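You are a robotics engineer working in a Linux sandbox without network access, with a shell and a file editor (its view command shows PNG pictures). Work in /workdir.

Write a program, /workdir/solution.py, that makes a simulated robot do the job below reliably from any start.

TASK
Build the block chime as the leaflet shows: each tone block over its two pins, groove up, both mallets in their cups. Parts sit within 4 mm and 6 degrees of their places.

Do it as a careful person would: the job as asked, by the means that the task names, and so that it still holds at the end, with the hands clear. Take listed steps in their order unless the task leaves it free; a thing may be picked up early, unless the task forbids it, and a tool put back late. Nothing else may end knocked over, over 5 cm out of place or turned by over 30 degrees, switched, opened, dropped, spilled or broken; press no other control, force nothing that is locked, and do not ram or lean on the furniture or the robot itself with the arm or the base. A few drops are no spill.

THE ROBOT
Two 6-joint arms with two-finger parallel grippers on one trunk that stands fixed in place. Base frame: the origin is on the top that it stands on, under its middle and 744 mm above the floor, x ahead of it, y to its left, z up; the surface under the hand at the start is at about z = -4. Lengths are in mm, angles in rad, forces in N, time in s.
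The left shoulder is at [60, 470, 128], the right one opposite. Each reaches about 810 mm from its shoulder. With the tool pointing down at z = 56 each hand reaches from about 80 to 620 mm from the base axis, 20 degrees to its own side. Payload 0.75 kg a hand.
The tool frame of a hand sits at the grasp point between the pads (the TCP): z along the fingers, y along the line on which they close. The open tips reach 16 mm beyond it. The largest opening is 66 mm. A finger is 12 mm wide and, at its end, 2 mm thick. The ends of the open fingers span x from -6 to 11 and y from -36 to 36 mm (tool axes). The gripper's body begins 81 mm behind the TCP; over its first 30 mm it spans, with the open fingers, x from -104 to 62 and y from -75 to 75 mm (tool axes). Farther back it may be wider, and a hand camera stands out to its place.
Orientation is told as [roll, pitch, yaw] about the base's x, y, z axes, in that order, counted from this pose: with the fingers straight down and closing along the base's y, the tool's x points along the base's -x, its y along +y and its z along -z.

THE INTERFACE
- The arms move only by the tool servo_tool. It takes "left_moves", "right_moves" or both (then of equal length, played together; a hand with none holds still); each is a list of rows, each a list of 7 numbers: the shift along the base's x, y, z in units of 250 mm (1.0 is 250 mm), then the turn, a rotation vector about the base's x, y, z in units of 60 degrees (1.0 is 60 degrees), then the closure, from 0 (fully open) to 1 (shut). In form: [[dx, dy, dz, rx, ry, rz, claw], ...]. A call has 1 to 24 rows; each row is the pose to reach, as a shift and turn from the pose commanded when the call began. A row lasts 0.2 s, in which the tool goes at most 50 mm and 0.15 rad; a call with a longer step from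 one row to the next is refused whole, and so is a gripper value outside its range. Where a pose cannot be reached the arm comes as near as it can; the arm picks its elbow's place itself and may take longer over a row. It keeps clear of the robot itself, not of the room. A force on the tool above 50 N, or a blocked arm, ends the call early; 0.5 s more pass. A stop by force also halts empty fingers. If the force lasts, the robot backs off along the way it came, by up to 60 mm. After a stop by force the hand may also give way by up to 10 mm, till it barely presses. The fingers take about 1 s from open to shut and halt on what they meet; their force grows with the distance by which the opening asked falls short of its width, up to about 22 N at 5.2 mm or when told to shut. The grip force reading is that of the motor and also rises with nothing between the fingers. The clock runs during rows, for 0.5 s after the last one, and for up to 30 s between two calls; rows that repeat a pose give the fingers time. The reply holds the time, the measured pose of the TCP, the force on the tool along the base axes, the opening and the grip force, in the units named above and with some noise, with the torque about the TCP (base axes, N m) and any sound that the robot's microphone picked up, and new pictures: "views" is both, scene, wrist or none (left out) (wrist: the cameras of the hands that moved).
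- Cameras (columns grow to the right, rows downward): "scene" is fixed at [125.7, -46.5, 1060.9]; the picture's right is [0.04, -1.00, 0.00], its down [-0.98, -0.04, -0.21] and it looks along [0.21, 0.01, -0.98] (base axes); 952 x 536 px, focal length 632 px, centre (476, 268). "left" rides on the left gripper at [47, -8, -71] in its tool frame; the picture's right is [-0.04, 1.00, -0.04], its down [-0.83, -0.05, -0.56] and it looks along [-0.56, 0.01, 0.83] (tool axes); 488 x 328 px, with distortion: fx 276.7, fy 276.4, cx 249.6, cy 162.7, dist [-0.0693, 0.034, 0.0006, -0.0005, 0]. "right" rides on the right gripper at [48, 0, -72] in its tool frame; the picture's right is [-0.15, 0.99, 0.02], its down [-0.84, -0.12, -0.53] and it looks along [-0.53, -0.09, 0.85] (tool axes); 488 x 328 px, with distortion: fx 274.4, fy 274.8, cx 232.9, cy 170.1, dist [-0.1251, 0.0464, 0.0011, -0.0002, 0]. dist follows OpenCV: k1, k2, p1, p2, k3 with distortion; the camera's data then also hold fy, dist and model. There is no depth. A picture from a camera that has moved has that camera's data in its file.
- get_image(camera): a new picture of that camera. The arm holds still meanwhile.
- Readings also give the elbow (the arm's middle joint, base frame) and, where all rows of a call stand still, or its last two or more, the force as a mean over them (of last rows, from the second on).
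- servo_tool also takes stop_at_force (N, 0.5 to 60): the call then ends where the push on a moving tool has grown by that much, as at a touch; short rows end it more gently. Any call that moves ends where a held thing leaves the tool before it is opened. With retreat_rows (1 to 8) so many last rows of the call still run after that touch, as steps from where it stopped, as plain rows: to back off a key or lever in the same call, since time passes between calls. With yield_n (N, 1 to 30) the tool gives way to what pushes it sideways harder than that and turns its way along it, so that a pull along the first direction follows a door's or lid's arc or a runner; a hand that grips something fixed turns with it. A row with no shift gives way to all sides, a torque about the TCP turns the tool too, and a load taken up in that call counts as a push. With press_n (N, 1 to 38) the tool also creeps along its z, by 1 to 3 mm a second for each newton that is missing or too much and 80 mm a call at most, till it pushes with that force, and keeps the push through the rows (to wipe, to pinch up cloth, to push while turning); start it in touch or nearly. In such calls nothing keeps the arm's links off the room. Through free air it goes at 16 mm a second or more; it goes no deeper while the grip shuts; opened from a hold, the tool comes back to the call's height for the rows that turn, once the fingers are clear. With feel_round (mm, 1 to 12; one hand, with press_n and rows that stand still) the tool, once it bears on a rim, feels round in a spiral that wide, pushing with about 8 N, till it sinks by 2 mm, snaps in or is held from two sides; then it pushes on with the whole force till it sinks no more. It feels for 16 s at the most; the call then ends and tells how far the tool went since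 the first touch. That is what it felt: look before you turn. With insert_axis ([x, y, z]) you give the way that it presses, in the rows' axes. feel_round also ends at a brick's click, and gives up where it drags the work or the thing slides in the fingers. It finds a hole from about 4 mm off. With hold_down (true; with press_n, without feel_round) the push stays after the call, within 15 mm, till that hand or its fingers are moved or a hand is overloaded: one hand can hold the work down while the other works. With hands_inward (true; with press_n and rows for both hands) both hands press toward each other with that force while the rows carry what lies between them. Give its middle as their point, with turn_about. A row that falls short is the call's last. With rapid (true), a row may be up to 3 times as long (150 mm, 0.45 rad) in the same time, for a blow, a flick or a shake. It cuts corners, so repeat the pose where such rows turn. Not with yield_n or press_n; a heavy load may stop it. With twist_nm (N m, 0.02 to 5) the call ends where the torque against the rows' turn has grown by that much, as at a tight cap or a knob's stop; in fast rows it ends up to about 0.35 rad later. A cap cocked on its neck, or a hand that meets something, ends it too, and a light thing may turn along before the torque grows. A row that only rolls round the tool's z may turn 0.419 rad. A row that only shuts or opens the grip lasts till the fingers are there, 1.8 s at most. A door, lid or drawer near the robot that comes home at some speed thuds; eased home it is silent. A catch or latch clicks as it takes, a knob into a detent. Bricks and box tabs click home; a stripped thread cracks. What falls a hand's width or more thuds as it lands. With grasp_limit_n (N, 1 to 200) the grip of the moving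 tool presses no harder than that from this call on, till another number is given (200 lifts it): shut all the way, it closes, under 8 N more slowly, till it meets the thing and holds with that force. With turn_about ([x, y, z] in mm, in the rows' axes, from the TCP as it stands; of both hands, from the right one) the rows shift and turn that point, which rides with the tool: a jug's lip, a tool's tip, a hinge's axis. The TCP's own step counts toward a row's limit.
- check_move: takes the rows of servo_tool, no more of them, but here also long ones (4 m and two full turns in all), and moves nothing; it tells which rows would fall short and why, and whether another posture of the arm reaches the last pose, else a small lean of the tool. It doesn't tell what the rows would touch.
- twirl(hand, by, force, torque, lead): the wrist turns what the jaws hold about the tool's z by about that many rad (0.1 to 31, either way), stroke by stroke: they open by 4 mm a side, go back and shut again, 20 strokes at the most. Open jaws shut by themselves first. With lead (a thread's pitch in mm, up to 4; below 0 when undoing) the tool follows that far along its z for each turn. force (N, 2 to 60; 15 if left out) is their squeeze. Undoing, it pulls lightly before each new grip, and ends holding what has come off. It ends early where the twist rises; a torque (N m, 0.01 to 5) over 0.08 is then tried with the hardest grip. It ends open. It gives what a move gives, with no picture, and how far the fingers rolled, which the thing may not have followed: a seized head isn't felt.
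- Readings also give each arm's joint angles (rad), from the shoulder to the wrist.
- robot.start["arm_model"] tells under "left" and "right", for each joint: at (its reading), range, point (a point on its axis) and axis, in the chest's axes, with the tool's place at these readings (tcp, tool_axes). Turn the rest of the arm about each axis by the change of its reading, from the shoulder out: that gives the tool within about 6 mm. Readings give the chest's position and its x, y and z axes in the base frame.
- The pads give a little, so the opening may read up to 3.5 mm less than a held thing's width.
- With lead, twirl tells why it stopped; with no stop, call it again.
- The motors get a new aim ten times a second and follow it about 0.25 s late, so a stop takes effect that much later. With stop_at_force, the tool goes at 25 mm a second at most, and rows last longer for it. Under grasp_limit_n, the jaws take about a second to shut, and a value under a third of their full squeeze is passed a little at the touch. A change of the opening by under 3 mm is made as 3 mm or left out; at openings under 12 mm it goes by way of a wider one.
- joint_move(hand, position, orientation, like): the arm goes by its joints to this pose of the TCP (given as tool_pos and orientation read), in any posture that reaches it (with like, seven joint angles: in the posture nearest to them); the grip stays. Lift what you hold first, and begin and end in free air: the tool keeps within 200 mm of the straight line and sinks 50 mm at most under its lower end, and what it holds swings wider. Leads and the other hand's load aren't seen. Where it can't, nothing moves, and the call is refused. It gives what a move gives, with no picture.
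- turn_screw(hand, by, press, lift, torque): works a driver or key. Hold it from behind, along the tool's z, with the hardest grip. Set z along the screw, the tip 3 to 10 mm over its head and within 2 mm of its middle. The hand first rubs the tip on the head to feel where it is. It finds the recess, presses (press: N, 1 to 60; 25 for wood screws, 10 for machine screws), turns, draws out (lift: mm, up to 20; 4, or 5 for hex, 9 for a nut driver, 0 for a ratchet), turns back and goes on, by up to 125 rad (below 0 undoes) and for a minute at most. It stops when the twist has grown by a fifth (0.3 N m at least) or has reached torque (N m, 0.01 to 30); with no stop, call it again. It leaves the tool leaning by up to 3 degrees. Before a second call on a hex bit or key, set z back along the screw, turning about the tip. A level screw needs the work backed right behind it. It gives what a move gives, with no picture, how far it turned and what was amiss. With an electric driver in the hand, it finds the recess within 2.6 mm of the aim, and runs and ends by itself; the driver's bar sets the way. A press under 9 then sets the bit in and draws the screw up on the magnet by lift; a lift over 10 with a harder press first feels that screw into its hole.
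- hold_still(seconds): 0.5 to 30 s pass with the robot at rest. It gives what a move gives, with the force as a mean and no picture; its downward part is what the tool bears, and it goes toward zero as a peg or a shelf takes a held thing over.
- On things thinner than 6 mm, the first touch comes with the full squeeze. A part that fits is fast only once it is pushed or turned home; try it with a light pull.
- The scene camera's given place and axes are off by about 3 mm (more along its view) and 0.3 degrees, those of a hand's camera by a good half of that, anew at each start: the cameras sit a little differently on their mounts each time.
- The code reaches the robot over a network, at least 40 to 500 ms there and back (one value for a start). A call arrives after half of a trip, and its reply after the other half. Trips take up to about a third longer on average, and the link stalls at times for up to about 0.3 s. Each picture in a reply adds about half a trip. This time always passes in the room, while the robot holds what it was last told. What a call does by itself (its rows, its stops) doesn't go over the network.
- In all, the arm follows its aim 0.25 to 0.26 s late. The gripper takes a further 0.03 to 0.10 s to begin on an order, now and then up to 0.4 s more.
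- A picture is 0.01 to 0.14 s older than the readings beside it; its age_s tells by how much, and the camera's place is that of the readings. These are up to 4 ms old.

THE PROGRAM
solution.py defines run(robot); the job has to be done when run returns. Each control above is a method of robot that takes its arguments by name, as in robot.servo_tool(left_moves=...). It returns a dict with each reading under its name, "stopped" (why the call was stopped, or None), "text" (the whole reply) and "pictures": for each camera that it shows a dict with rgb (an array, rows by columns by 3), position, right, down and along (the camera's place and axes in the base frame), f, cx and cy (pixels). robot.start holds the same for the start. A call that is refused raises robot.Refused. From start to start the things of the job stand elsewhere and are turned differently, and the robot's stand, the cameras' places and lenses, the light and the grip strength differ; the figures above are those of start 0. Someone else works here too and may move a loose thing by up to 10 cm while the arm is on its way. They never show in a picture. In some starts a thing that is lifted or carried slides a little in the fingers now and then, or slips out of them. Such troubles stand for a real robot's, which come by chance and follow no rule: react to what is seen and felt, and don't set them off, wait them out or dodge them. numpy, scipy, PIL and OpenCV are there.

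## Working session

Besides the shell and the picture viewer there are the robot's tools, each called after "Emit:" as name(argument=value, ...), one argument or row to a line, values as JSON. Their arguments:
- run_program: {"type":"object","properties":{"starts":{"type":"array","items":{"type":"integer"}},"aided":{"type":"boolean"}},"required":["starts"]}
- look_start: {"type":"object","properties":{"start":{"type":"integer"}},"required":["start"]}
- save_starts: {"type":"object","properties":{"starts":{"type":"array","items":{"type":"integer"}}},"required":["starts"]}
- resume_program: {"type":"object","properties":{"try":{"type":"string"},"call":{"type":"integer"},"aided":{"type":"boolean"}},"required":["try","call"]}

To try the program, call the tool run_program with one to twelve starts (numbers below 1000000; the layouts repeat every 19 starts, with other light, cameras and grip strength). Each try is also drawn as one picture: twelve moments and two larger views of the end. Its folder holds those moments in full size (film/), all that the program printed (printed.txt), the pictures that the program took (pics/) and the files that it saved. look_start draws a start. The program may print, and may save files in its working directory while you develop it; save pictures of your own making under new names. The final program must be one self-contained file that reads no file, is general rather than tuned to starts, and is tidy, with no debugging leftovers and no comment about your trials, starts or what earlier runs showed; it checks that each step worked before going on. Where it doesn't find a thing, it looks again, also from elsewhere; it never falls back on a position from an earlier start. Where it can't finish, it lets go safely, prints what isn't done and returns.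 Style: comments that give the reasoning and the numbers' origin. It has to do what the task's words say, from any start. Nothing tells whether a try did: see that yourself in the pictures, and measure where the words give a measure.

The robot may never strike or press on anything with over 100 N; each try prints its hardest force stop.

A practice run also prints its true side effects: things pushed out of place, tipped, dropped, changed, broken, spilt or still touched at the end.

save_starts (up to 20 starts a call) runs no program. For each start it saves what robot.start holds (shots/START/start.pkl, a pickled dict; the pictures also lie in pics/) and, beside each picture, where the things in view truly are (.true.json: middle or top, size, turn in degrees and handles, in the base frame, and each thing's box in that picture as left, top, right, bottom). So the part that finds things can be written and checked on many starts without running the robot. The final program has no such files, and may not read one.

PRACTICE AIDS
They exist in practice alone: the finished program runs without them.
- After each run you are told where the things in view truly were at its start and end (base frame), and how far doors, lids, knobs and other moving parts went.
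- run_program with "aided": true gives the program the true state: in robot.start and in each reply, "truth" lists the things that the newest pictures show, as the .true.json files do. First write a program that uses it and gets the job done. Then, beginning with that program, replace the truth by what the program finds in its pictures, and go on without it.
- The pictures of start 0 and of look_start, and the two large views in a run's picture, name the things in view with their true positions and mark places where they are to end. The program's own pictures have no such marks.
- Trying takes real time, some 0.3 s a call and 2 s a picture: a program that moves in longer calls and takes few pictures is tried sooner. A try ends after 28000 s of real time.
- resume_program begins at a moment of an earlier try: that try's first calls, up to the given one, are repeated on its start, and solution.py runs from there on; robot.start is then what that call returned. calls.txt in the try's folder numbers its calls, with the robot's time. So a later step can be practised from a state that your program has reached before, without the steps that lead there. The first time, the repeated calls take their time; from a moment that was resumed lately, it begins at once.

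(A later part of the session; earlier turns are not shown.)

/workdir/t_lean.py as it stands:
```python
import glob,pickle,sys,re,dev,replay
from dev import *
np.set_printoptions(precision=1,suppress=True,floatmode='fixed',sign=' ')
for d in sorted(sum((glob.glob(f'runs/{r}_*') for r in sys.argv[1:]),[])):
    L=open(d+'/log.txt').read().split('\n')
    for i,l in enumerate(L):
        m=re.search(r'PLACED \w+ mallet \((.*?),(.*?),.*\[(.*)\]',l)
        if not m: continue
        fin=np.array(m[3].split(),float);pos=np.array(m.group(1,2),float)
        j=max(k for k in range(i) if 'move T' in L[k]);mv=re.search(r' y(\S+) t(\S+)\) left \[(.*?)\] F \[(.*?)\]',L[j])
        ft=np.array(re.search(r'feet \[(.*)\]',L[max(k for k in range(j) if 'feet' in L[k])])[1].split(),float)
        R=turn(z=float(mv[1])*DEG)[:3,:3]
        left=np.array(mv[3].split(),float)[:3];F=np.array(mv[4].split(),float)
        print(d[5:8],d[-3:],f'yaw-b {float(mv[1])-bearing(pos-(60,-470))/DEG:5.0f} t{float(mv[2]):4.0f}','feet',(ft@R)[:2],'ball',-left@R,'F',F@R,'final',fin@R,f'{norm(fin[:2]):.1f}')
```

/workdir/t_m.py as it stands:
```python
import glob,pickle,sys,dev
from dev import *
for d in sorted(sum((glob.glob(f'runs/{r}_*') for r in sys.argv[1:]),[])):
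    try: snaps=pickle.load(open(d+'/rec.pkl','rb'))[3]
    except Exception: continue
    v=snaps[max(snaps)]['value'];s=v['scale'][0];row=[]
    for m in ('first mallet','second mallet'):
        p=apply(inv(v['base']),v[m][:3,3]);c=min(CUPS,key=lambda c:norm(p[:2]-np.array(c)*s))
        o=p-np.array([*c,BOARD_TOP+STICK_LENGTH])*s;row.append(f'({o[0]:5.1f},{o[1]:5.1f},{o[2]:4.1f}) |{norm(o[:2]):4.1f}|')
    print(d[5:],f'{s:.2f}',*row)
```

Emit:
run_program(
  starts=[249,250,251,252,253,254,255,256],
)

```text
start 249: the program ran to its end; ended at 766 s after 468 calls; force stops 0; side effects: none; picture: runs/035_start249/film.png
truly, at the start (base frame, mm): chime base middle [400.0, -217.0, 15.0], turned -89.0 degrees; pinned rail middle [184.0, -137.0, 15.0], turned 90.0 degrees; pinned rail middle [80.0, -181.0, 15.0], turned 83.0 degrees; red grooved tone block middle [481.0, -402.0, 3.0], turned -2.0 degrees; orange grooved tone block middle [247.0, -109.0, 3.0], turned -73.0 degrees; yellow grooved tone block middle [427.0, -516.0, 3.0], turned -113.0 degrees; green grooved tone block middle [378.0, -3.0, 3.0], turned -7.0 degrees; blue grooved tone block middle [214.0, -321.0, 3.0], turned 47.0 degrees; purple grooved tone block middle [353.0, 78.0, 3.0], turned 0.0 degrees; mallet middle [253.0, -439.0, 64.0], turned -87.0 degrees; mallet middle [254.0, -501.0, 64.0], turned -87.0 degrees; press base middle [382.0, 461.0, 93.0], turned -87.0 degrees; leaflet middle [600.0, 472.0, 134.0], turned -87.0 degrees; press beam middle [267.0, 456.0, 6.0], turned -87.0 degrees; slim copper foil packet middle [406.0, 287.0, 4.0], turned 3.0 degrees; white collar middle [189.0, 422.0, 2.0], turned -87.0 degrees
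truly, at the end (base frame, mm): chime base middle [400.0, -217.0, 15.0], turned -89.0 degrees; pinned rail middle [348.0, -204.0, 30.0], turned 98.0 degrees; pinned rail middle [452.0, -203.0, 30.0], turned 84.0 degrees; red grooved tone block middle [398.0, -109.0, 38.0], turned 1.0 degrees; orange grooved tone block middle [398.0, -148.0, 38.0], turned -180.0 degrees; yellow grooved tone block middle [399.0, -185.0, 38.0], turned -179.0 degrees; green grooved tone block middle [401.0, -222.0, 38.0], turned 1.0 degrees; blue grooved tone block middle [400.0, -261.0, 38.0], turned 1.0 degrees; purple grooved tone block middle [402.0, -298.0, 38.0], turned -179.0 degrees; mallet middle [374.0, -341.0, 74.0], turned -67.0 degrees; mallet middle [430.0, -341.0, 74.0], turned -67.0 degrees; short divider middle [298.0, -749.0, 15.0], turned -87.0 degrees; short divider middle [263.0, -751.0, 15.0], turned -87.0 degrees; short divider middle [333.0, -748.0, 15.0], turned -87.0 degrees; press base middle [382.0, 461.0, 93.0], turned -87.0 degrees; long divider middle [368.0, -746.0, 15.0], turned -87.0 degrees
The chime is built.
[468] END calls 468 pics 111 real s 664.40 cpu 84.66

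start 250: the program ran to its end; ended at 789 s after 533 calls; force stops 0; side effects: none; picture: runs/035_start250/film.png
truly, at the start (base frame, mm): chime base middle [368.0, -117.0, 21.0], turned -89.0 degrees; pinned rail middle [212.0, -86.0, 21.0], turned -89.0 degrees; pinned rail middle [95.0, -198.0, 21.0], turned -73.0 degrees; red grooved tone block middle [391.0, -315.0, 8.0], turned -2.0 degrees; orange grooved tone block middle [454.0, 168.0, 8.0], turned 39.0 degrees; yellow grooved tone block middle [317.0, -509.0, 8.0], turned 26.0 degrees; green grooved tone block middle [501.0, -14.0, 8.0], turned 96.0 degrees; blue grooved tone block middle [432.0, -407.0, 8.0], turned 6.0 degrees; purple grooved tone block middle [259.0, 108.0, 8.0], turned 28.0 degrees; mallet middle [249.0, -336.0, 75.0], turned -89.0 degrees; mallet middle [250.0, -403.0, 75.0], turned -89.0 degrees; slim copper foil packet middle [427.0, 304.0, 9.0], turned 1.0 degrees; slim dark foil packet middle [257.0, 302.0, 9.0], turned 1.0 degrees; leaflet middle [638.0, -127.0, 134.0], turned -89.0 degrees; slim copper foil packet middle [426.0, 384.0, 9.0], turned 1.0 degrees; slim silver foil packet middle [256.0, 382.0, 9.0], turned 1.0 degrees
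truly, at the end (base frame, mm): chime base middle [368.0, -117.0, 21.0], turned -89.0 degrees; pinned rail middle [424.0, -101.0, 37.0], turned -96.0 degrees; pinned rail middle [310.0, -104.0, 37.0], turned -82.0 degrees; red grooved tone block middle [363.0, 1.0, 46.0], turned 1.0 degrees; orange grooved tone block middle [364.0, -41.0, 46.0], turned -179.0 degrees; yellow grooved tone block middle [366.0, -82.0, 46.0], turned 1.0 degrees; green grooved tone block middle [367.0, -124.0, 46.0], turned 2.0 degrees; blue grooved tone block middle [367.0, -166.0, 46.0], turned 1.0 degrees; purple grooved tone block middle [368.0, -208.0, 46.0], turned 2.0 degrees; mallet middle [403.0, -253.0, 86.0], turned -88.0 degrees; mallet middle [341.0, -255.0, 86.0], turned -89.0 degrees; short divider middle [282.0, -648.0, 19.0], turned -89.0 degrees; short divider middle [247.0, -648.0, 19.0], turned -89.0 degrees; short divider middle [317.0, -647.0, 19.0], turned -89.0 degrees; long divider middle [352.0, -647.0, 19.0], turned -89.0 degrees; press beam middle [293.0, 557.0, 10.0], turned -89.0 degrees
The chime is built.
[533] END calls 533 pics 120 real s 728.40 cpu 90.06

start 251: the program ran to its end; ended at 968 s after 681 calls; force stops 0; side effects: none; picture: runs/035_start251/film.png
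truly, at the start (base frame, mm): chime base middle [423.0, -117.0, 13.0], turned -89.0 degrees; pinned rail middle [124.0, -122.0, 13.0], turned -148.0 degrees; pinned rail middle [183.0, -259.0, 13.0], turned -169.0 degrees; red grooved tone block middle [558.0, -445.0, 0.0], turned 123.0 degrees; orange grooved tone block middle [203.0, 15.0, 0.0], turned 15.0 degrees; yellow grooved tone block middle [231.0, -508.0, 0.0], turned -45.0 degrees; green grooved tone block middle [371.0, 114.0, 0.0], turned -9.0 degrees; blue grooved tone block middle [373.0, -419.0, 0.0], turned -24.0 degrees; purple grooved tone block middle [509.0, 149.0, 0.0], turned 107.0 degrees; mallet middle [254.0, -402.0, 64.0], turned -88.0 degrees; leaflet middle [638.0, -119.0, 117.0], turned -88.0 degrees; slim copper foil packet middle [418.0, 308.0, 2.0], turned 2.0 degrees; slim dark foil packet middle [248.0, 301.0, 2.0], turned 2.0 degrees; slim copper foil packet middle [415.0, 388.0, 2.0], turned 2.0 degrees; slim silver foil packet middle [245.0, 381.0, 2.0], turned 2.0 degrees
truly, at the end (base frame, mm): chime base middle [423.0, -117.0, 13.0], turned -89.0 degrees; pinned rail middle [476.0, -101.0, 28.0], turned -96.0 degrees; pinned rail middle [368.0, -104.0, 28.0], turned -81.0 degrees; red grooved tone block middle [418.0, -5.0, 37.0], turned -178.0 degrees; orange grooved tone block middle [422.0, -43.0, 37.0], turned 1.0 degrees; yellow grooved tone block middle [422.0, -83.0, 37.0], turned 1.0 degrees; green grooved tone block middle [422.0, -122.0, 37.0], turned 2.0 degrees; blue grooved tone block middle [423.0, -161.0, 37.0], turned 1.0 degrees; purple grooved tone block middle [423.0, -200.0, 37.0], turned -179.0 degrees; mallet middle [456.0, -242.0, 74.0],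 turned -89.0 degrees; mallet middle [397.0, -247.0, 74.0], turned -88.0 degrees; short divider middle [262.0, -649.0, 11.0], turned -88.0 degrees; short divider middle [296.0, -648.0, 11.0], turned -88.0 degrees; short divider middle [330.0, -646.0, 11.0], turned -88.0 degrees; long divider middle [364.0, -645.0, 11.0], turned -88.0 degrees; press beam middle [278.0, 558.0, 3.0], turned -88.0 degrees
Setback: the first mallet is not seen to sit true in its place.
Setback: the first mallet is not seen to sit true in its place.
Setback: the first mallet is not seen to sit true in its place.
The chime is built.
[681] END calls 681 pics 152 real s 870.85 cpu 108.68

start 252: the program ran to its end; ended at 792 s after 568 calls; force stops 0; side effects: none; picture: runs/035_start252/film.png
truly, at the start (base frame, mm): chime base middle [446.0, -269.0, 21.0], turned -87.0 degrees; pinned rail middle [176.0, -258.0, 20.0], turned -64.0 degrees; pinned rail middle [279.0, -195.0, 20.0], turned -80.0 degrees; red grooved tone block middle [288.0, -552.0, 7.0], turned -170.0 degrees; orange grooved tone block middle [484.0, 47.0, 7.0], turned 0.0 degrees; yellow grooved tone block middle [503.0, -537.0, 7.0], turned -2.0 degrees; green grooved tone block middle [466.0, -36.0, 7.0], turned -6.0 degrees; blue grooved tone block middle [438.0, -476.0, 7.0], turned 9.0 degrees; purple grooved tone block middle [377.0, 116.0, 7.0], turned 180.0 degrees; mallet middle [306.0, -432.0, 76.0], turned -83.0 degrees; mallet middle [314.0, -501.0, 76.0], turned -83.0 degrees; press base middle [374.0, 474.0, 95.0], turned -83.0 degrees; leaflet middle [591.0, 499.0, 122.0], turned -83.0 degrees; press beam middle [259.0, 460.0, 7.0], turned -83.0 degrees; slim copper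 foil packet middle [409.0, 301.0, 7.0], turned 7.0 degrees; white collar middle [183.0, 421.0, 4.0], turned -83.0 degrees
truly, at the end (base frame, mm): chime base middle [446.0, -269.0, 21.0], turned -87.0 degrees; pinned rail middle [386.0, -257.0, 37.0], turned -80.0 degrees; pinned rail middle [504.0, -249.0, 37.0], turned -94.0 degrees; red grooved tone block middle [439.0, -145.0, 46.0], turned 3.0 degrees; orange grooved tone block middle [441.0, -189.0, 46.0], turned 3.0 degrees; yellow grooved tone block middle [443.0, -232.0, 46.0], turned 4.0 degrees; green grooved tone block middle [446.0, -274.0, 46.0], turned 3.0 degrees; blue grooved tone block middle [448.0, -318.0, 46.0], turned 4.0 degrees; purple grooved tone block middle [450.0, -361.0, 46.0], turned -176.0 degrees; mallet middle [423.0, -411.0, 88.0], turned -83.0 degrees; mallet middle [485.0, -410.0, 88.0], turned -84.0 degrees; short divider middle [335.0, -744.0, 17.0], turned -83.0 degrees; short divider middle [370.0, -740.0, 17.0], turned -83.0 degrees; press base middle [374.0, 474.0, 95.0], turned -83.0 degrees; short divider middle [405.0, -736.0, 17.0], turned -83.0 degrees; press beam middle [259.0, 460.0, 7.0], turned -83.0 degrees
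The chime is built.
[568] END calls 568 pics 129 real s 718.78 cpu 95.37

start 253: the program ran to its end; ended at 893 s after 654 calls; force stops 0; side effects: none; picture: runs/035_start253/film.png
truly, at the start (base frame, mm): chime base middle [424.0, -135.0, 13.0], turned -89.0 degrees; pinned rail middle [267.0, -124.0, 12.0], turned -75.0 degrees; pinned rail middle [140.0, -162.0, 12.0], turned -86.0 degrees; red grooved tone block middle [355.0, -386.0, 0.0], turned -104.0 degrees; orange grooved tone block middle [405.0, 145.0, 0.0], turned -147.0 degrees; yellow grooved tone block middle [501.0, -512.0, 0.0], turned 165.0 degrees; green grooved tone block middle [258.0, 74.0, 0.0], turned 49.0 degrees; blue grooved tone block middle [508.0, -384.0, 0.0], turned -72.0 degrees; purple grooved tone block middle [576.0, 202.0, 0.0], turned 34.0 degrees; mallet middle [283.0, -346.0, 60.0], turned -85.0 degrees; mallet middle [285.0, -407.0, 60.0], turned -86.0 degrees; slim dark foil packet middle [252.0, 292.0, 2.0], turned 4.0 degrees; slim copper foil packet middle [421.0, 306.0, 2.0], turned 4.0 degrees; leaflet middle [653.0, -86.0, 130.0], turned -85.0 degrees; slim silver foil packet middle [245.0, 372.0, 2.0], turned 4.0 degrees; slim copper foil packet middle [415.0, 386.0, 2.0], turned 4.0 degrees
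truly, at the end (base frame, mm): chime base middle [424.0, -135.0, 13.0], turned -89.0 degrees; pinned rail middle [373.0, -122.0, 27.0], turned -83.0 degrees; pinned rail middle [475.0, -121.0, 27.0], turned -97.0 degrees; red grooved tone block middle [423.0, -29.0, 35.0], turned 1.0 degrees; orange grooved tone block middle [424.0, -67.0, 35.0], turned 0.0 degrees; yellow grooved tone block middle [424.0, -103.0, 35.0], turned -179.0 degrees; green grooved tone block middle [423.0, -141.0, 35.0], turned 0.0 degrees; blue grooved tone block middle [423.0, -176.0, 35.0], turned 0.0 degrees; purple grooved tone block middle [425.0, -214.0, 35.0], turned 1.0 degrees; mallet middle [453.0, -257.0, 71.0], turned -87.0 degrees; mallet middle [397.0, -257.0, 71.0], turned -86.0 degrees; short divider middle [304.0, -656.0, 12.0], turned -86.0 degrees; short divider middle [337.0, -654.0, 12.0], turned -86.0 degrees; short divider middle [371.0, -651.0, 12.0], turned -86.0 degrees; press beam middle [272.0, 550.0, 4.0], turned -86.0 degrees; press base middle [386.0, 559.0, 91.0], turned -86.0 degrees
Setback: the second mallet is not seen to sit true in its place.
Setback: the second mallet is not seen to sit true in its place.
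The chime is built.
[654] END calls 654 pics 143 real s 821.50 cpu 104.08

start 254: the program ran to its end; ended at 779 s after 659 calls; force stops 0; side effects: none; picture: runs/035_start254/film.png
truly, at the start (base frame, mm): chime base middle [382.0, -141.0, 21.0], turned -90.0 degrees; pinned rail middle [238.0, -164.0, 20.0], turned -102.0 degrees; pinned rail middle [115.0, -223.0, 20.0], turned 84.0 degrees; red grooved tone block middle [395.0, -391.0, 8.0], turned -7.0 degrees; orange grooved tone block middle [277.0, 210.0, 8.0], turned -179.0 degrees; yellow grooved tone block middle [310.0, -531.0, 8.0], turned -173.0 degrees; green grooved tone block middle [422.0, 138.0, 8.0], turned -175.0 degrees; blue grooved tone block middle [482.0, -521.0, 8.0], turned 46.0 degrees; purple grooved tone block middle [158.0, 42.0, 8.0], turned 47.0 degrees; mallet middle [233.0, -366.0, 73.0], turned -91.0 degrees; mallet middle [230.0, -429.0, 73.0], turned -92.0 degrees; slim dark foil packet middle [265.0, 270.0, 9.0], turned -1.0 degrees; slim copper foil packet middle [435.0, 266.0, 9.0], turned -1.0 degrees; slim silver foil packet middle [267.0, 350.0, 9.0], turned -1.0 degrees; slim copper foil packet middle [437.0, 346.0, 9.0], turned -1.0 degrees; leaflet middle [621.0, -111.0, 124.0], turned -88.0 degrees
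truly, at the end (base frame, mm): chime base middle [381.0, -141.0, 21.0], turned -90.0 degrees; pinned rail middle [325.0, -125.0, 36.0], turned -83.0 degrees; pinned rail middle [436.0, -127.0, 36.0], turned 82.0 degrees; red grooved tone block middle [382.0, -27.0, 45.0], turned -1.0 degrees; orange grooved tone block middle [380.0, -67.0, 45.0], turned -1.0 degrees; yellow grooved tone block middle [379.0, -107.0, 45.0], turned 179.0 degrees; green grooved tone block middle [379.0, -147.0, 45.0], turned -1.0 degrees; blue grooved tone block middle [380.0, -186.0, 45.0], turned -1.0 degrees; purple grooved tone block middle [380.0, -226.0, 45.0], turned -1.0 degrees; mallet middle [407.0, -274.0, 84.0], turned -88.0 degrees; mallet middle [349.0, -270.0, 84.0], turned -72.0 degrees; short divider middle [291.0, -681.0, 19.0], turned -91.0 degrees; short divider middle [256.0, -680.0, 19.0], turned -91.0 degrees; short divider middle [221.0, -680.0, 19.0], turned -91.0 degrees; long divider middle [326.0, -682.0, 19.0], turned -91.0 degrees; long divider middle [360.0, -682.0, 19.0], turned -91.0 degrees
Setback: the second mallet is not seen to sit true in its place.
Setback: the second mallet is not seen to sit true in its place.
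Setback: the second mallet is not seen to sit true in its place.
The chime is built.
[659] END calls 659 pics 144 real s 724.54 cpu 103.14

start 255: the program ran to its end; ended at 755 s after 596 calls; force stops 0; side effects: none; picture: runs/035_start255/film.png
truly, at the start (base frame, mm): chime base middle [400.0, -119.0, 17.0], turned -89.0 degrees; pinned rail middle [103.0, -235.0, 16.0], turned 104.0 degrees; pinned rail middle [232.0, -88.0, 16.0], turned -106.0 degrees; red grooved tone block middle [353.0, -321.0, 4.0], turned 0.0 degrees; orange grooved tone block middle [240.0, 83.0, 4.0], turned 173.0 degrees; yellow grooved tone block middle [401.0, -505.0, 4.0], turned 58.0 degrees; green grooved tone block middle [393.0, 86.0, 4.0], turned 2.0 degrees; blue grooved tone block middle [363.0, -398.0, 4.0], turned -179.0 degrees; purple grooved tone block middle [545.0, 181.0, 4.0], turned -92.0 degrees; mallet middle [248.0, -346.0, 65.0], turned -90.0 degrees; mallet middle [245.0, -408.0, 65.0], turned -90.0 degrees; slim dark foil packet middle [266.0, 292.0, 7.0], turned 0.0 degrees; slim copper foil packet middle [436.0, 292.0, 7.0], turned 0.0 degrees; leaflet middle [611.0, -195.0, 131.0], turned -91.0 degrees; slim silver foil packet middle [266.0, 372.0, 7.0], turned 0.0 degrees; slim copper foil packet middle [436.0, 372.0, 7.0], turned 0.0 degrees
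truly, at the end (base frame, mm): chime base middle [400.0, -119.0, 17.0], turned -89.0 degrees; pinned rail middle [347.0, -107.0, 31.0], turned 98.0 degrees; pinned rail middle [450.0, -105.0, 31.0], turned -96.0 degrees; red grooved tone block middle [396.0, -13.0, 39.0], turned 1.0 degrees; orange grooved tone block middle [399.0, -49.0, 39.0], turned -179.0 degrees; yellow grooved tone block middle [399.0, -87.0, 39.0], turned 1.0 degrees; green grooved tone block middle [399.0, -124.0, 39.0], turned -179.0 degrees; blue grooved tone block middle [400.0, -163.0, 39.0], turned -179.0 degrees; purple grooved tone block middle [400.0, -201.0, 39.0], turned -179.0 degrees; mallet middle [430.0, -242.0, 75.0], turned -90.0 degrees; mallet middle [374.0, -243.0, 75.0], turned -90.0 degrees; short divider middle [276.0, -658.0, 17.0], turned -90.0 degrees; short divider middle [312.0, -658.0, 17.0], turned -90.0 degrees; short divider middle [241.0, -658.0, 17.0], turned -90.0 degrees; long divider middle [347.0, -658.0, 17.0], turned -90.0 degrees; long divider middle [383.0, -658.0, 17.0], turned -90.0 degrees
Setback: the purple block is not seen clearly enough to take it.
The chime is built.
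[596] END calls 596 pics 141 real s 689.67 cpu 96.97

start 256: the program ran to its end; ended at 989 s after 756 calls; force stops 0; side effects: none; picture: runs/035_start256/film.png
truly, at the start (base frame, mm): chime base middle [378.0, -102.0, 22.0], turned 100.0 degrees; pinned rail middle [173.0, 4.0, 22.0], turned 89.0 degrees; pinned rail middle [106.0, -196.0, 22.0], turned 104.0 degrees; red grooved tone block middle [393.0, -311.0, 8.0], turned 2.0 degrees; orange grooved tone block middle [388.0, 163.0, 8.0], turned 5.0 degrees; yellow grooved tone block middle [349.0, -487.0, 8.0], turned -22.0 degrees; green grooved tone block middle [417.0, 118.0, 8.0], turned -171.0 degrees; blue grooved tone block middle [462.0, -387.0, 8.0], turned -170.0 degrees; purple grooved tone block middle [563.0, 220.0, 8.0], turned -7.0 degrees; mallet middle [267.0, -316.0, 77.0], turned -85.0 degrees; mallet middle [273.0, -385.0, 77.0], turned -85.0 degrees; slim copper foil packet middle [398.0, 335.0, 9.0], turned 5.0 degrees; slim dark foil packet middle [229.0, 320.0, 9.0], turned 5.0 degrees; leaflet middle [635.0, -64.0, 135.0], turned -86.0 degrees; slim copper foil packet middle [391.0, 414.0, 9.0], turned 5.0 degrees; slim silver foil packet middle [222.0, 400.0, 9.0], turned 5.0 degrees
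truly, at the end (base frame, mm): chime base middle [376.0, -102.0, 22.0], turned 100.0 degrees; pinned rail middle [436.0, -109.0, 39.0], turned 107.0 degrees; pinned rail middle [320.0, -127.0, 39.0], turned 93.0 degrees; red grooved tone block middle [397.0, -223.0, 48.0], turned 9.0 degrees; orange grooved tone block middle [389.0, -181.0, 48.0], turned -171.0 degrees; yellow grooved tone block middle [380.0, -139.0, 48.0], turned 9.0 degrees; green grooved tone block middle [375.0, -97.0, 48.0], turned 9.0 degrees; blue grooved tone block middle [366.0, -55.0, 48.0], turned -171.0 degrees; purple grooved tone block middle [360.0, -13.0, 48.0], turned 9.0 degrees; mallet middle [321.0, 34.0, 89.0], turned -168.0 degrees; mallet middle [386.0, 42.0, 89.0], turned -65.0 degrees; short divider middle [286.0, -629.0, 19.0], turned -85.0 degrees; short divider middle [321.0, -626.0, 19.0], turned -85.0 degrees; short divider middle [357.0, -623.0, 19.0], turned -85.0 degrees; press base middle [361.0, 587.0, 97.0], turned -85.0 degrees; long divider middle [392.0, -619.0, 19.0], turned -85.0 degrees
Setback: the left arm found no way.
Setback: the second mallet is not seen to sit true in its place.
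The chime is built.
[756] END calls 756 pics 156 real s 883.25 cpu 152.29
```

```bash
cd /workdir && export OMP_NUM_THREADS=1 && cp -r src old/src_035; N=8 ./rep 035 | grep -v "sit true"; python t_m.py 035; python t_lean.py 035; W=170 ./lg 035:254 478 620 'travel|look right|move \(' | sed 's/look bas.*\([12]ma:[0-9/]* hold\)/\1/'
```

```text
== 035_start249 10 placed; The chime is built.
== 035_start250 10 placed; The chime is built.
== 035_start251 13 placed; The chime is built.
[528] PLACED first mallet (460.7,-237.8,138.1 y0.2 t0.2) [3.24 6.15 0. ] False
[562] PLACED first mallet (462.6,-242.0,138.3 y-0.0 t0.2) [5.96 1.73 0.15] False
[590] MISSED first mallet False
[606] PLACED first mallet (453.1,-246.7,138.2 y0.0 t0.3) [-3.49 -3.16 0.07] False
== 035_start252 10 placed; The chime is built.
[499] MISSED first mallet False
[505] MISSED first mallet False
== 035_start253 12 placed; The chime is built.
[543] PLACED second mallet (468.8,-255.4,130.8 y-0.2 t0.3) [ 6.29 1.94 -0.26] False
[578] PLACED second mallet (458.3,-262.1,131.0 y-0.1 t0.3) [-3.49 -4.06 -0.01] False
== 035_start254 13 placed; The chime is built.
[501] PLACED second mallet (407.3,-272.8,140.8 y0.3 t0.1) [-5.75 -0.53 -0.07] False
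[546] PLACED second mallet (418.4,-270.5,141.5 y-0.1 t0.3) [6. 1.73 0.6 ] False
[580] PLACED second mallet (418.8,-270.6,141.2 y-0.1 t0.3) [6.85 2.2 0.35] False
== 035_start255 10 placed; The chime is built.
[173] MISSED red block False
[449] SETBACK the purple block is not seen clearly enough to take it
== 035_start256 11 placed; The chime is built.
[113] MISSED second rail False
[521] SETBACK the left arm found no way
[694] PLACED second mallet (322.1,28.4,152.3 y79.9 t0.4) [ 6.62 -2.08 0.8 ] False
[723] MISSED second mallet False
035_start249 0.94 (  0.2,  0.8,-0.1) | 0.8| ( -0.7,  1.1, 0.6) | 1.3|
035_start250 1.04 (  0.5,  1.0, 0.6) | 1.1| (  0.2,  1.0,-0.3) | 1.0|
035_start251 0.98 ( -5.2,  1.3,-0.0) | 5.4| ( -0.5,  0.4,-0.0) | 0.6|
035_start252 1.08 (  2.7, -2.4, 0.6) | 3.6| ( -1.0,  2.1, 0.0) | 2.3|
035_start253 0.93 (  1.0, -1.4, 0.9) | 1.7| ( -0.1, -0.3, 0.1) | 0.3|
035_start254 1.00 ( -4.0, -2.0, 1.1) | 4.4| (  2.3, -6.3, 0.6) | 6.7|
035_start255 0.94 ( -0.4, -0.8, 0.9) | 0.9| ( -0.2, -0.9, 0.9) | 0.9|
035_start256 1.08 ( -2.2, -3.6,-0.0) | 4.2| (  4.0, -2.5, 1.1) | 4.7|
035 249 yaw-b     1 t  10 feet [-0.4  0.7] ball [-0.1 -0.2  0.5] F [ 1.1  0.1  6.8] final [ 1.4  0.1  0.2] 1.4
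035 249 yaw-b    -2 t   8 feet [ 0.3  0.2] ball [-0.6 -0.1  0.6] F [ 0.9 -0.1  4.2] final [ 1.1  0.5  0.6] 1.2
035 250 yaw-b    -3 t   6 feet [-2.2  0.0] ball [-1.0 -0.7  1.0] F [ 0.9 -0.2  2.3] final [-0.1 -1.9 -0.4] 1.9
035 250 yaw-b    -8 t   8 feet [-0.5 -0.4] ball [ 0.8 -0.5  1.2] F [ 0.8  1.0  8.2] final [ 1.9 -0.0 -0.1] 1.9
035 251 yaw-b    -0 t  10 feet [-0.8 -0.6] ball [ 0.3  1.0 -0.1] F [ 1.6 -0.3  5.7] final [ 5.9  3.7  0.0] 7.0
035 251 yaw-b     1 t   6 feet [-0.8  0.6] ball [-1.5  0.2  0.9] F [  3.4   0.0  10.2] final [ 6.0 -1.5  0.1] 6.2
035 251 yaw-b     0 t   5 feet [-0.8  0.8] ball [-0.5 -0.8  1.0] F [ 0.2  0.8  7.5] final [-4.6 -1.0  0.1] 4.7
035 251 yaw-b    -1 t  10 feet [-2.1  0.7] ball [-1.7  1.3  0.1] F [ 0.2  1.2  1.3] final [ 4.0  4.0 -0.1] 5.6
035 251 yaw-b    -4 t  10 feet [-0.4 -0.5] ball [-0.7  0.9  0.5] F [ 0.6  0.8  2.3] final [ 0.6  0.9 -0.1] 1.1
035 252 yaw-b    -9 t   8 feet [-1.8  0.5] ball [-1.2 -0.7  0.8] F [ 0.9 -0.2  5.1] final [-2.3 -2.9  0.2] 3.7
035 252 yaw-b    -9 t   6 feet [-0.8 -0.6] ball [-1.2 -0.1  0.7] F [ 0.4 -0.3  2.3] final [ 1.7  1.0 -0.0] 2.0
035 253 yaw-b     2 t   6 feet [-1.9  0.2] ball [-1.1  0.4  0.0] F [  4.9   0.1  10.9] final [ 6.4 -1.5 -0.3] 6.6
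035 253 yaw-b     2 t   4 feet [-2.3  0.5] ball [-1.7  0.5  0.7] F [ 2.1 -0.9  3.4] final [-5.0 -1.8 -0.0] 5.4
035 253 yaw-b     2 t  10 feet [-1.8  0.6] ball [-2.3  0.7 -0.2] F [ 1.9 -0.4  2.9] final [-1.5  0.5 -0.1] 1.6
035 253 yaw-b    -1 t   9 feet [-2.3  0.2] ball [-1.3  0.3  1.7] F [ 1.1 -0.4  2.4] final [-1.1  0.5  0.8] 1.2
035 254 yaw-b     1 t   7 feet [ 1.5  0.1] ball [ 0.7 -0.6  0.3] F [-0.4  0.3  7.9] final [-5.2  2.4 -0.1] 5.8
035 254 yaw-b     1 t  11 feet [ 1.4 -0.1] ball [ 0.7 -0.3  2.0] F [-0.6  0.6  3.0] final [ 6.1 -1.5  0.6] 6.2
035 254 yaw-b     1 t   6 feet [ 1.2 -0.8] ball [-1.4 -0.2  1.9] F [ 1.1  0.1  2.5] final [ 7.0 -1.5  0.3] 7.2
035 254 yaw-b     0 t   4 feet [-1.6 -0.6] ball [ 0.0 -0.5  2.8] F [ 1.6 -0.2  2.4] final [-5.9  1.5  0.6] 6.1
035 254 yaw-b   -14 t  11 feet [ 0.2  0.3] ball [-0.5 -0.7  1.6] F [-1.5 -0.4  4.8] final [ 1.3  4.6  0.3] 4.8
035 255 yaw-b    -2 t   7 feet [ 0.4 -0.2] ball [-1.5 -0.1  1.5] F [ 1.0  0.8  2.2] final [ 2.5  1.8  1.0] 3.1
035 255 yaw-b    -6 t   9 feet [-1.7 -0.0] ball [-1.2 -0.2  0.7] F [ 2.0  0.4  5.1] final [-0.4  0.6  0.8] 0.8
035 256 yaw-b   -61 t  28 feet [ 0.6  0.4] ball [ 2.3  0.1  0.9] F [ 4.5  5.2  9.1] final [ 3.1  0.6  0.7] 3.1
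035 256 yaw-b    71 t  19 feet [ 0.3 -0.8] ball [-0.5 -0.7  1.2] F [ 0.0 -0.6  2.6] final [-6.0 -3.4  0.8] 6.9
035 256 yaw-b  -203 t   8 feet [-1.4 -0.4] ball [-0.3 -1.0  1.5] F [  2.3   7.4  11.8] final [-4.6 -1.9  0.7] 5.0
[478] move T (238.3,-363.0,140.0 y30.1 t8.0) left [-1.65 -0.81 -1.57 -0.23 0.31 -0.1 ] F [-0.7 0.1 2.9]
[479] move T (238.3,-363.0,133.0 y30.1 t8.0) left [-1.11 -0.39 -1.79 -0.26 0.36 0. ] F [0.1 0. 2.3]
[480] gap 19.10 21.63
[481] move (238.3,-363.0,171.6 y30.1 t8.0) left [-0.74 -0.1 0.33 -0.17 0.21 0.05] F [ 0.4 0.4 -3. ]
[484] 2ma:50/52 hold (-1.9,-0.2,-2.7 y-30.1 t6.2) d [-0.13 -0.4 -0.86 0.74 1.
[484] feet [ 9.19 4.87 24.35]
[487] 2ma:49/52 hold (-1.8,-0.0,-3.2 y-30.1 t6.3) d [-0.1 0.14 0.51 0.16
[487] feet [ 0.17 -1.11 15.31]
[488] move (415.0,-270.9,175.5 y30.1 t6.3) left [ 0.09 -0.32 -0.79 -0.07 -0. 0.17] F [1. 0.3 2.9]
[489] probe F [0. 0.3 1.7]
[490] 2ma:43/44 hold (-1.7,-0.1,-3.2 y-30.2 t6.6) d [-0.1 -0.02 0.04 -0.05 
[490] feet [ 1.23 0.86 -7.25]
[491] move T (415.0,-271.0,160.5 y30.1 t6.6) left [-1.38 -0.03 0.59 -0.1 0.08 -0.14] F [0.3 0.4 2.8]
[492] move T (415.0,-271.0,151.9 y30.1 t6.6) left [-1.13 0.1 0.34 -0.1 0.08 -0.26] F [0.9 1.1 2. ]
[493] move T (415.0,-271.0,143.9 y30.1 t6.6) left [-0.89 0.12 -0.27 -0.1 0.08 -0.27] F [-0.5 0.1 7.9]
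[501] PLACED second mallet (407.3,-272.8,140.8 y0.3 t0.1) [-5.75 -0.53 -0.07] False
[501] SETBACK the second mallet is not seen to sit true in its place
[503] PICK second mallet right (407.3,-272.8,140.8 y0.3 t0.1) cost 0.01 grasp (1.2,0.7,2.3 y30.0 t8.0) open 35.63
[510] move (408.2,-272.3,163.0 y30.3 t7.9) left [-0.62 -0.97 -0.96 0.02 -0.22 -0.13] F [-0.4 0.7 2.2]
[511] move T (408.2,-272.3,150.0 y30.3 t7.9) left [ 1.25 1.4 -0.28 -0.08 -0.28 0.05] F [2. 1.8 2.5]
[512] move T (408.2,-272.3,143.0 y30.3 t7.9) left [ 1.47 1.62 -2.29 -0.14 -0.17 0.04] F [0.5 0.7 2. ]
[513] gap 18.70 21.63
[514] move (408.2,-272.3,181.6 y30.3 t7.9) left [-1.03 0.9 -0.33 0.02 0.04 -0.02] F [ 0.7 0.8 -3.1]
[517] 2ma:52/53 hold (1.1,-0.2,-1.4 y-30.5 t10.5) d [ 0.16 -0.85 -1.22 0.78 -
[517] feet [17.94 8.69 29.73]
[520] 2ma:49/51 hold (1.3,-0.1,-2.0 y-30.6 t10.5) d [-0.22 0.06 0.61 0.07
[520] feet [ 1.01 -0.44 13.27]
[521] move (412.3,-272.5,174.7 y30.3 t10.5) left [ 0.81 0.74 0.5 -0.13 -0.26 0.19] F [ 0.9 -0.2 2.5]
[522] move (412.3,-272.5,174.7 y30.3 t10.5) left [-1.09 -0.78 1.47 -0.03 0.05 -0.03] F [-6.1 -2.3 -2.4]
[523] move (412.3,-272.5,174.7 y30.3 t10.5) left [ 0.7 0.22 -1.01 0.12 -0.13 -0.15] F [ 6.6 2.8 -0.5]
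[524] move (412.3,-272.5,174.7 y30.3 t10.5) left [ 1.51 0.73 1.4 0.18 -0.36 -0.14] F [1.3 0.7 1. ]
[525] move (412.3,-272.5,174.7 y30.3 t10.5) left [-0.5 -0.58 -0.24 -0.12 0.2 0.14] F [-4.1 -3.2 -2.1]
[526] move (412.3,-272.5,174.7 y30.3 t10.5) left [-1.01 -0.99 -1.54 -0.17 0.3 0.14] F [-3.8 -2.4 -2. ]
[527] move (412.3,-272.5,174.7 y30.3 t10.5) left [ 2.43 1.25 3.12 0.26 -0.51 0.14] F [3.3 1.7 1.6]
[528] move (412.3,-272.5,174.7 y30.3 t10.5) left [ 0.1 0.72 -0.42 0.12 0. -0.11] F [-4.5 -2.8 -2.5]
[529] move (412.3,-272.5,174.7 y30.3 t10.5) left [ 0.1 0.62 -0.42 0.12 0. -0.11] F [-4.7 -3. -1.2]
[530] move (412.3,-272.5,174.7 y30.3 t10.5) left [-0.3 -0.98 -0.73 -0.26 0.12 -0.05] F [-5.2 -2.3 -1.8]
[531] move (412.3,-272.5,174.7 y30.3 t10.5) left [-0.81 -0.28 -0.74 -0.17 0.3 -0.09] F [0.3 0.6 0.3]
[532] move (412.3,-272.5,174.7 y30.3 t10.5) left [ 0.4 0.22 -0.62 0.02 -0.05 -0.03] F [0.2 0.5 0.9]
[533] probe F [0.5 1. 3. ]
[534] 2ma:38/40 hold (1.4,-0.0,-2.0 y-30.7 t11.1) d [-0.04 0.07 0.03 0.01 -0.64 0.
[534] feet [ 1.32 0.61 -4.33]
[535] move T (412.0,-272.5,159.7 y30.4 t11.1) left [-0.86 -0.1 -2.31 -0.05 0.31 0.12] F [ 0.4 -0.6 2.1]
[536] move T (412.0,-272.5,159.1 y30.4 t11.1) left [-0.45 0.11 -1.35 -0.05 0.31 0.12] F [ 0.9 -0.2 2.2]
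[537] move T (412.0,-272.5,151.1 y30.4 t11.1) left [-0.41 0.03 -1.96 -0.05 0.31 0.11] F [0.4 0.4 2.5]
[538] move T (412.0,-272.5,143.1 y30.4 t11.1) left [-0.77 -0.15 -1.97 -0.05 0.31 0.1 ] F [-0.8 0.2 3. ]
[546] PLACED second mallet (418.4,-270.5,141.5 y-0.1 t0.3) [6. 1.73 0.6 ] False
[546] SETBACK the second mallet is not seen to sit true in its place
[548] PICK second mallet right (418.4,-270.5,141.5 y-0.1 t0.3) cost 0.01 grasp (1.2,0.7,2.3 y30.0 t8.0) open 35.63
[555] move (419.4,-269.9,163.4 y29.9 t7.8) left [ 0.02 -0.7 -0.56 -0.13 -0.02 -0.17] F [7.1 4.1 1.5]
[556] move T (419.4,-269.9,150.4 y29.9 t7.8) left [-0.7 1.02 0.28 -0.17 0.54 -0.11] F [0.6 0.4 2.3]
[557] move T (419.4,-269.9,143.4 y29.9 t7.8) left [ 0.35 0.64 0.18 -0.37 0.44 0.09] F [-0.6 -0.5 1.9]
[558] gap 17.90 21.63
[559] move (419.4,-269.9,182.0 y29.9 t7.8) left [ 0.35 1.53 1.67 -0.08 0.26 0.1 ] F [ 1.2 0.3 -3.5]
[562] 2ma:52/54 hold (-0.6,-0.1,0.6 y-30.0 t5.6) d [ 0.31 -0.98 -1.09 -1.19 2
[562] feet [ 8. 5.38 27.86]
[565] 2ma:52/53 hold (-0.7,-0.1,0.7 y-29.9 t5.7) d [ 0.09 -0.05 -0.08 -0.01 -0.0
[565] feet [ 0.06 0.83 15.78]
[566] move (413.4,-271.7,171.8 y29.7 t5.7) left [-0.53 -0.43 1.4 0.12 -0.22 -0.23] F [0.4 0.5 2.7]
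[567] probe F [0.9 0.4 3. ]
[568] 2ma:41/45 hold (-0.8,-0.1,0.7 y-29.9 t6.2) d [ 0.08 0.08 -0.07 0.09 -0.61 -0.06]
[568] feet [ 1.4 -0.12 -4.17]
[569] move T (413.3,-271.8,156.7 y29.6 t6.2) left [-0.19 -0.34 -2.72 -0.22 0.3 0.09] F [1. 0. 2.7]
[570] move T (413.3,-271.8,156.0 y29.6 t6.2) left [-0.09 -0.14 -2.66 -0.25 0.35 0.2 ] F [-0.5 -0.3 2.9]
[571] move T (413.3,-271.8,148.0 y29.6 t6.2) left [ 0.66 0.39 -2.27 -0.22 0.3 0.08] F [0.1 0.9 1.9]
[572] move T (413.3,-271.8,140.0 y29.6 t6.2) left [ 1.1 0.81 -1.88 -0.22 0.3 0.07] F [0.9 0.6 2.5]
[580] PLACED second mallet (418.8,-270.6,141.2 y-0.1 t0.3) [6.85 2.2 0.35] False
[580] SETBACK the second mallet is not seen to sit true in its place
[582] PICK second mallet right (418.8,-270.6,141.2 y-0.1 t0.3) cost 0.01 grasp (1.2,0.7,2.3 y30.0 t8.0) open 35.63
[589] move (419.8,-270.2,163.5 y29.9 t7.7) left [ 0.54 0.61 0.42 -0.1 -0.16 0.01] F [ 0.7 -0.3 2.5]
[590] move T (419.8,-270.1,150.5 y29.9 t7.7) left [-2. -0.76 0.12 0.2 -0.26 -0.09] F [0.6 0.6 2.4]
[591] move T (419.8,-270.1,143.5 y29.9 t7.7) left [-0.96 -0.33 0.6 0.09 -0.06 -0.05] F [7.5 3.8 1.5]
[592] gap 18.70 21.63
[593] move (419.8,-270.1,182.2 y29.9 t7.7) left [-1.27 -0.45 1.38 0.15 -0.16 -0. ] F [ 1.3 1.1 -3.1]
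[596] 2ma:52/55 hold (-2.3,-0.1,-1.1 y-30.1 t5.3) d [ 0.21 -0.39 -1.14 -1.02 
[596] feet [ 6.3 6.54 28.94]
[599] 2ma:50/53 hold (-2.4,-0.1,-1.0 y-30.1 t5.2) d [ 0.07 0. -0.07 0.03 0.06 -0
[599] feet [-0.94 0.65 17.2 ]
[600] move (414.6,-271.0,173.3 y29.9 t5.2) left [ 1.53 0.96 2.21 0.1 -0.25 -0.15] F [5.3 2.9 8.3]
[601] move (414.6,-271.0,173.3 y29.9 t5.2) left [ 0.41 1.15 0.39 0.11 0.09 -0.05] F [-4.5 -1.2 -1.1]
[602] move (414.6,-271.0,173.3 y29.9 t5.2) left [ 0.31 0.04 0.08 0.16 0.24 -0.07] F [-5.1 -3.6 -2.3]
[603] probe F [0.5 0.2 2.6]
[604] 2ma:44/44 hold (-1.9,-0.1,-2.1 y-30.0 t4.2) d [-0.55 0.02 1.08 -0.02 1.04 -0.
[604] feet [-1.07 -1.36 -4.65]
[605] move T (414.0,-271.1,159.5 y29.9 t4.2) left [-0.14 0.48 -1.17 -0.02 0.01 0.06] F [6.1 3.7 0.2]
[606] move T (414.0,-271.1,158.8 y29.9 t4.2) left [ 0.27 0.58 -0.11 -0.07 0.11 0.05] F [1.1 0.4 2.2]
[607] move T (414.0,-271.1,150.8 y29.9 t4.2) left [ 0.01 0.5 -1.02 -0.07 0.11 0.05] F [1. 0.3 2.2]
[608] move T (414.0,-271.1,142.8 y29.9 t4.2) left [-0.25 0.42 -2.83 -0.1 0.16 0.04] F [1.5 0.6 2.4]
[616] PLACED second mallet (406.3,-274.4,141.5 y-0.0 t0.1) [-5.84 -1.65 0.64] True
[616] PICK first mallet right (231.2,-425.9,131.0 y0.1 t0.0) cost 0.10 grasp (1.3,0.0,2.3 y0.0 t8.0) open 35.63
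```

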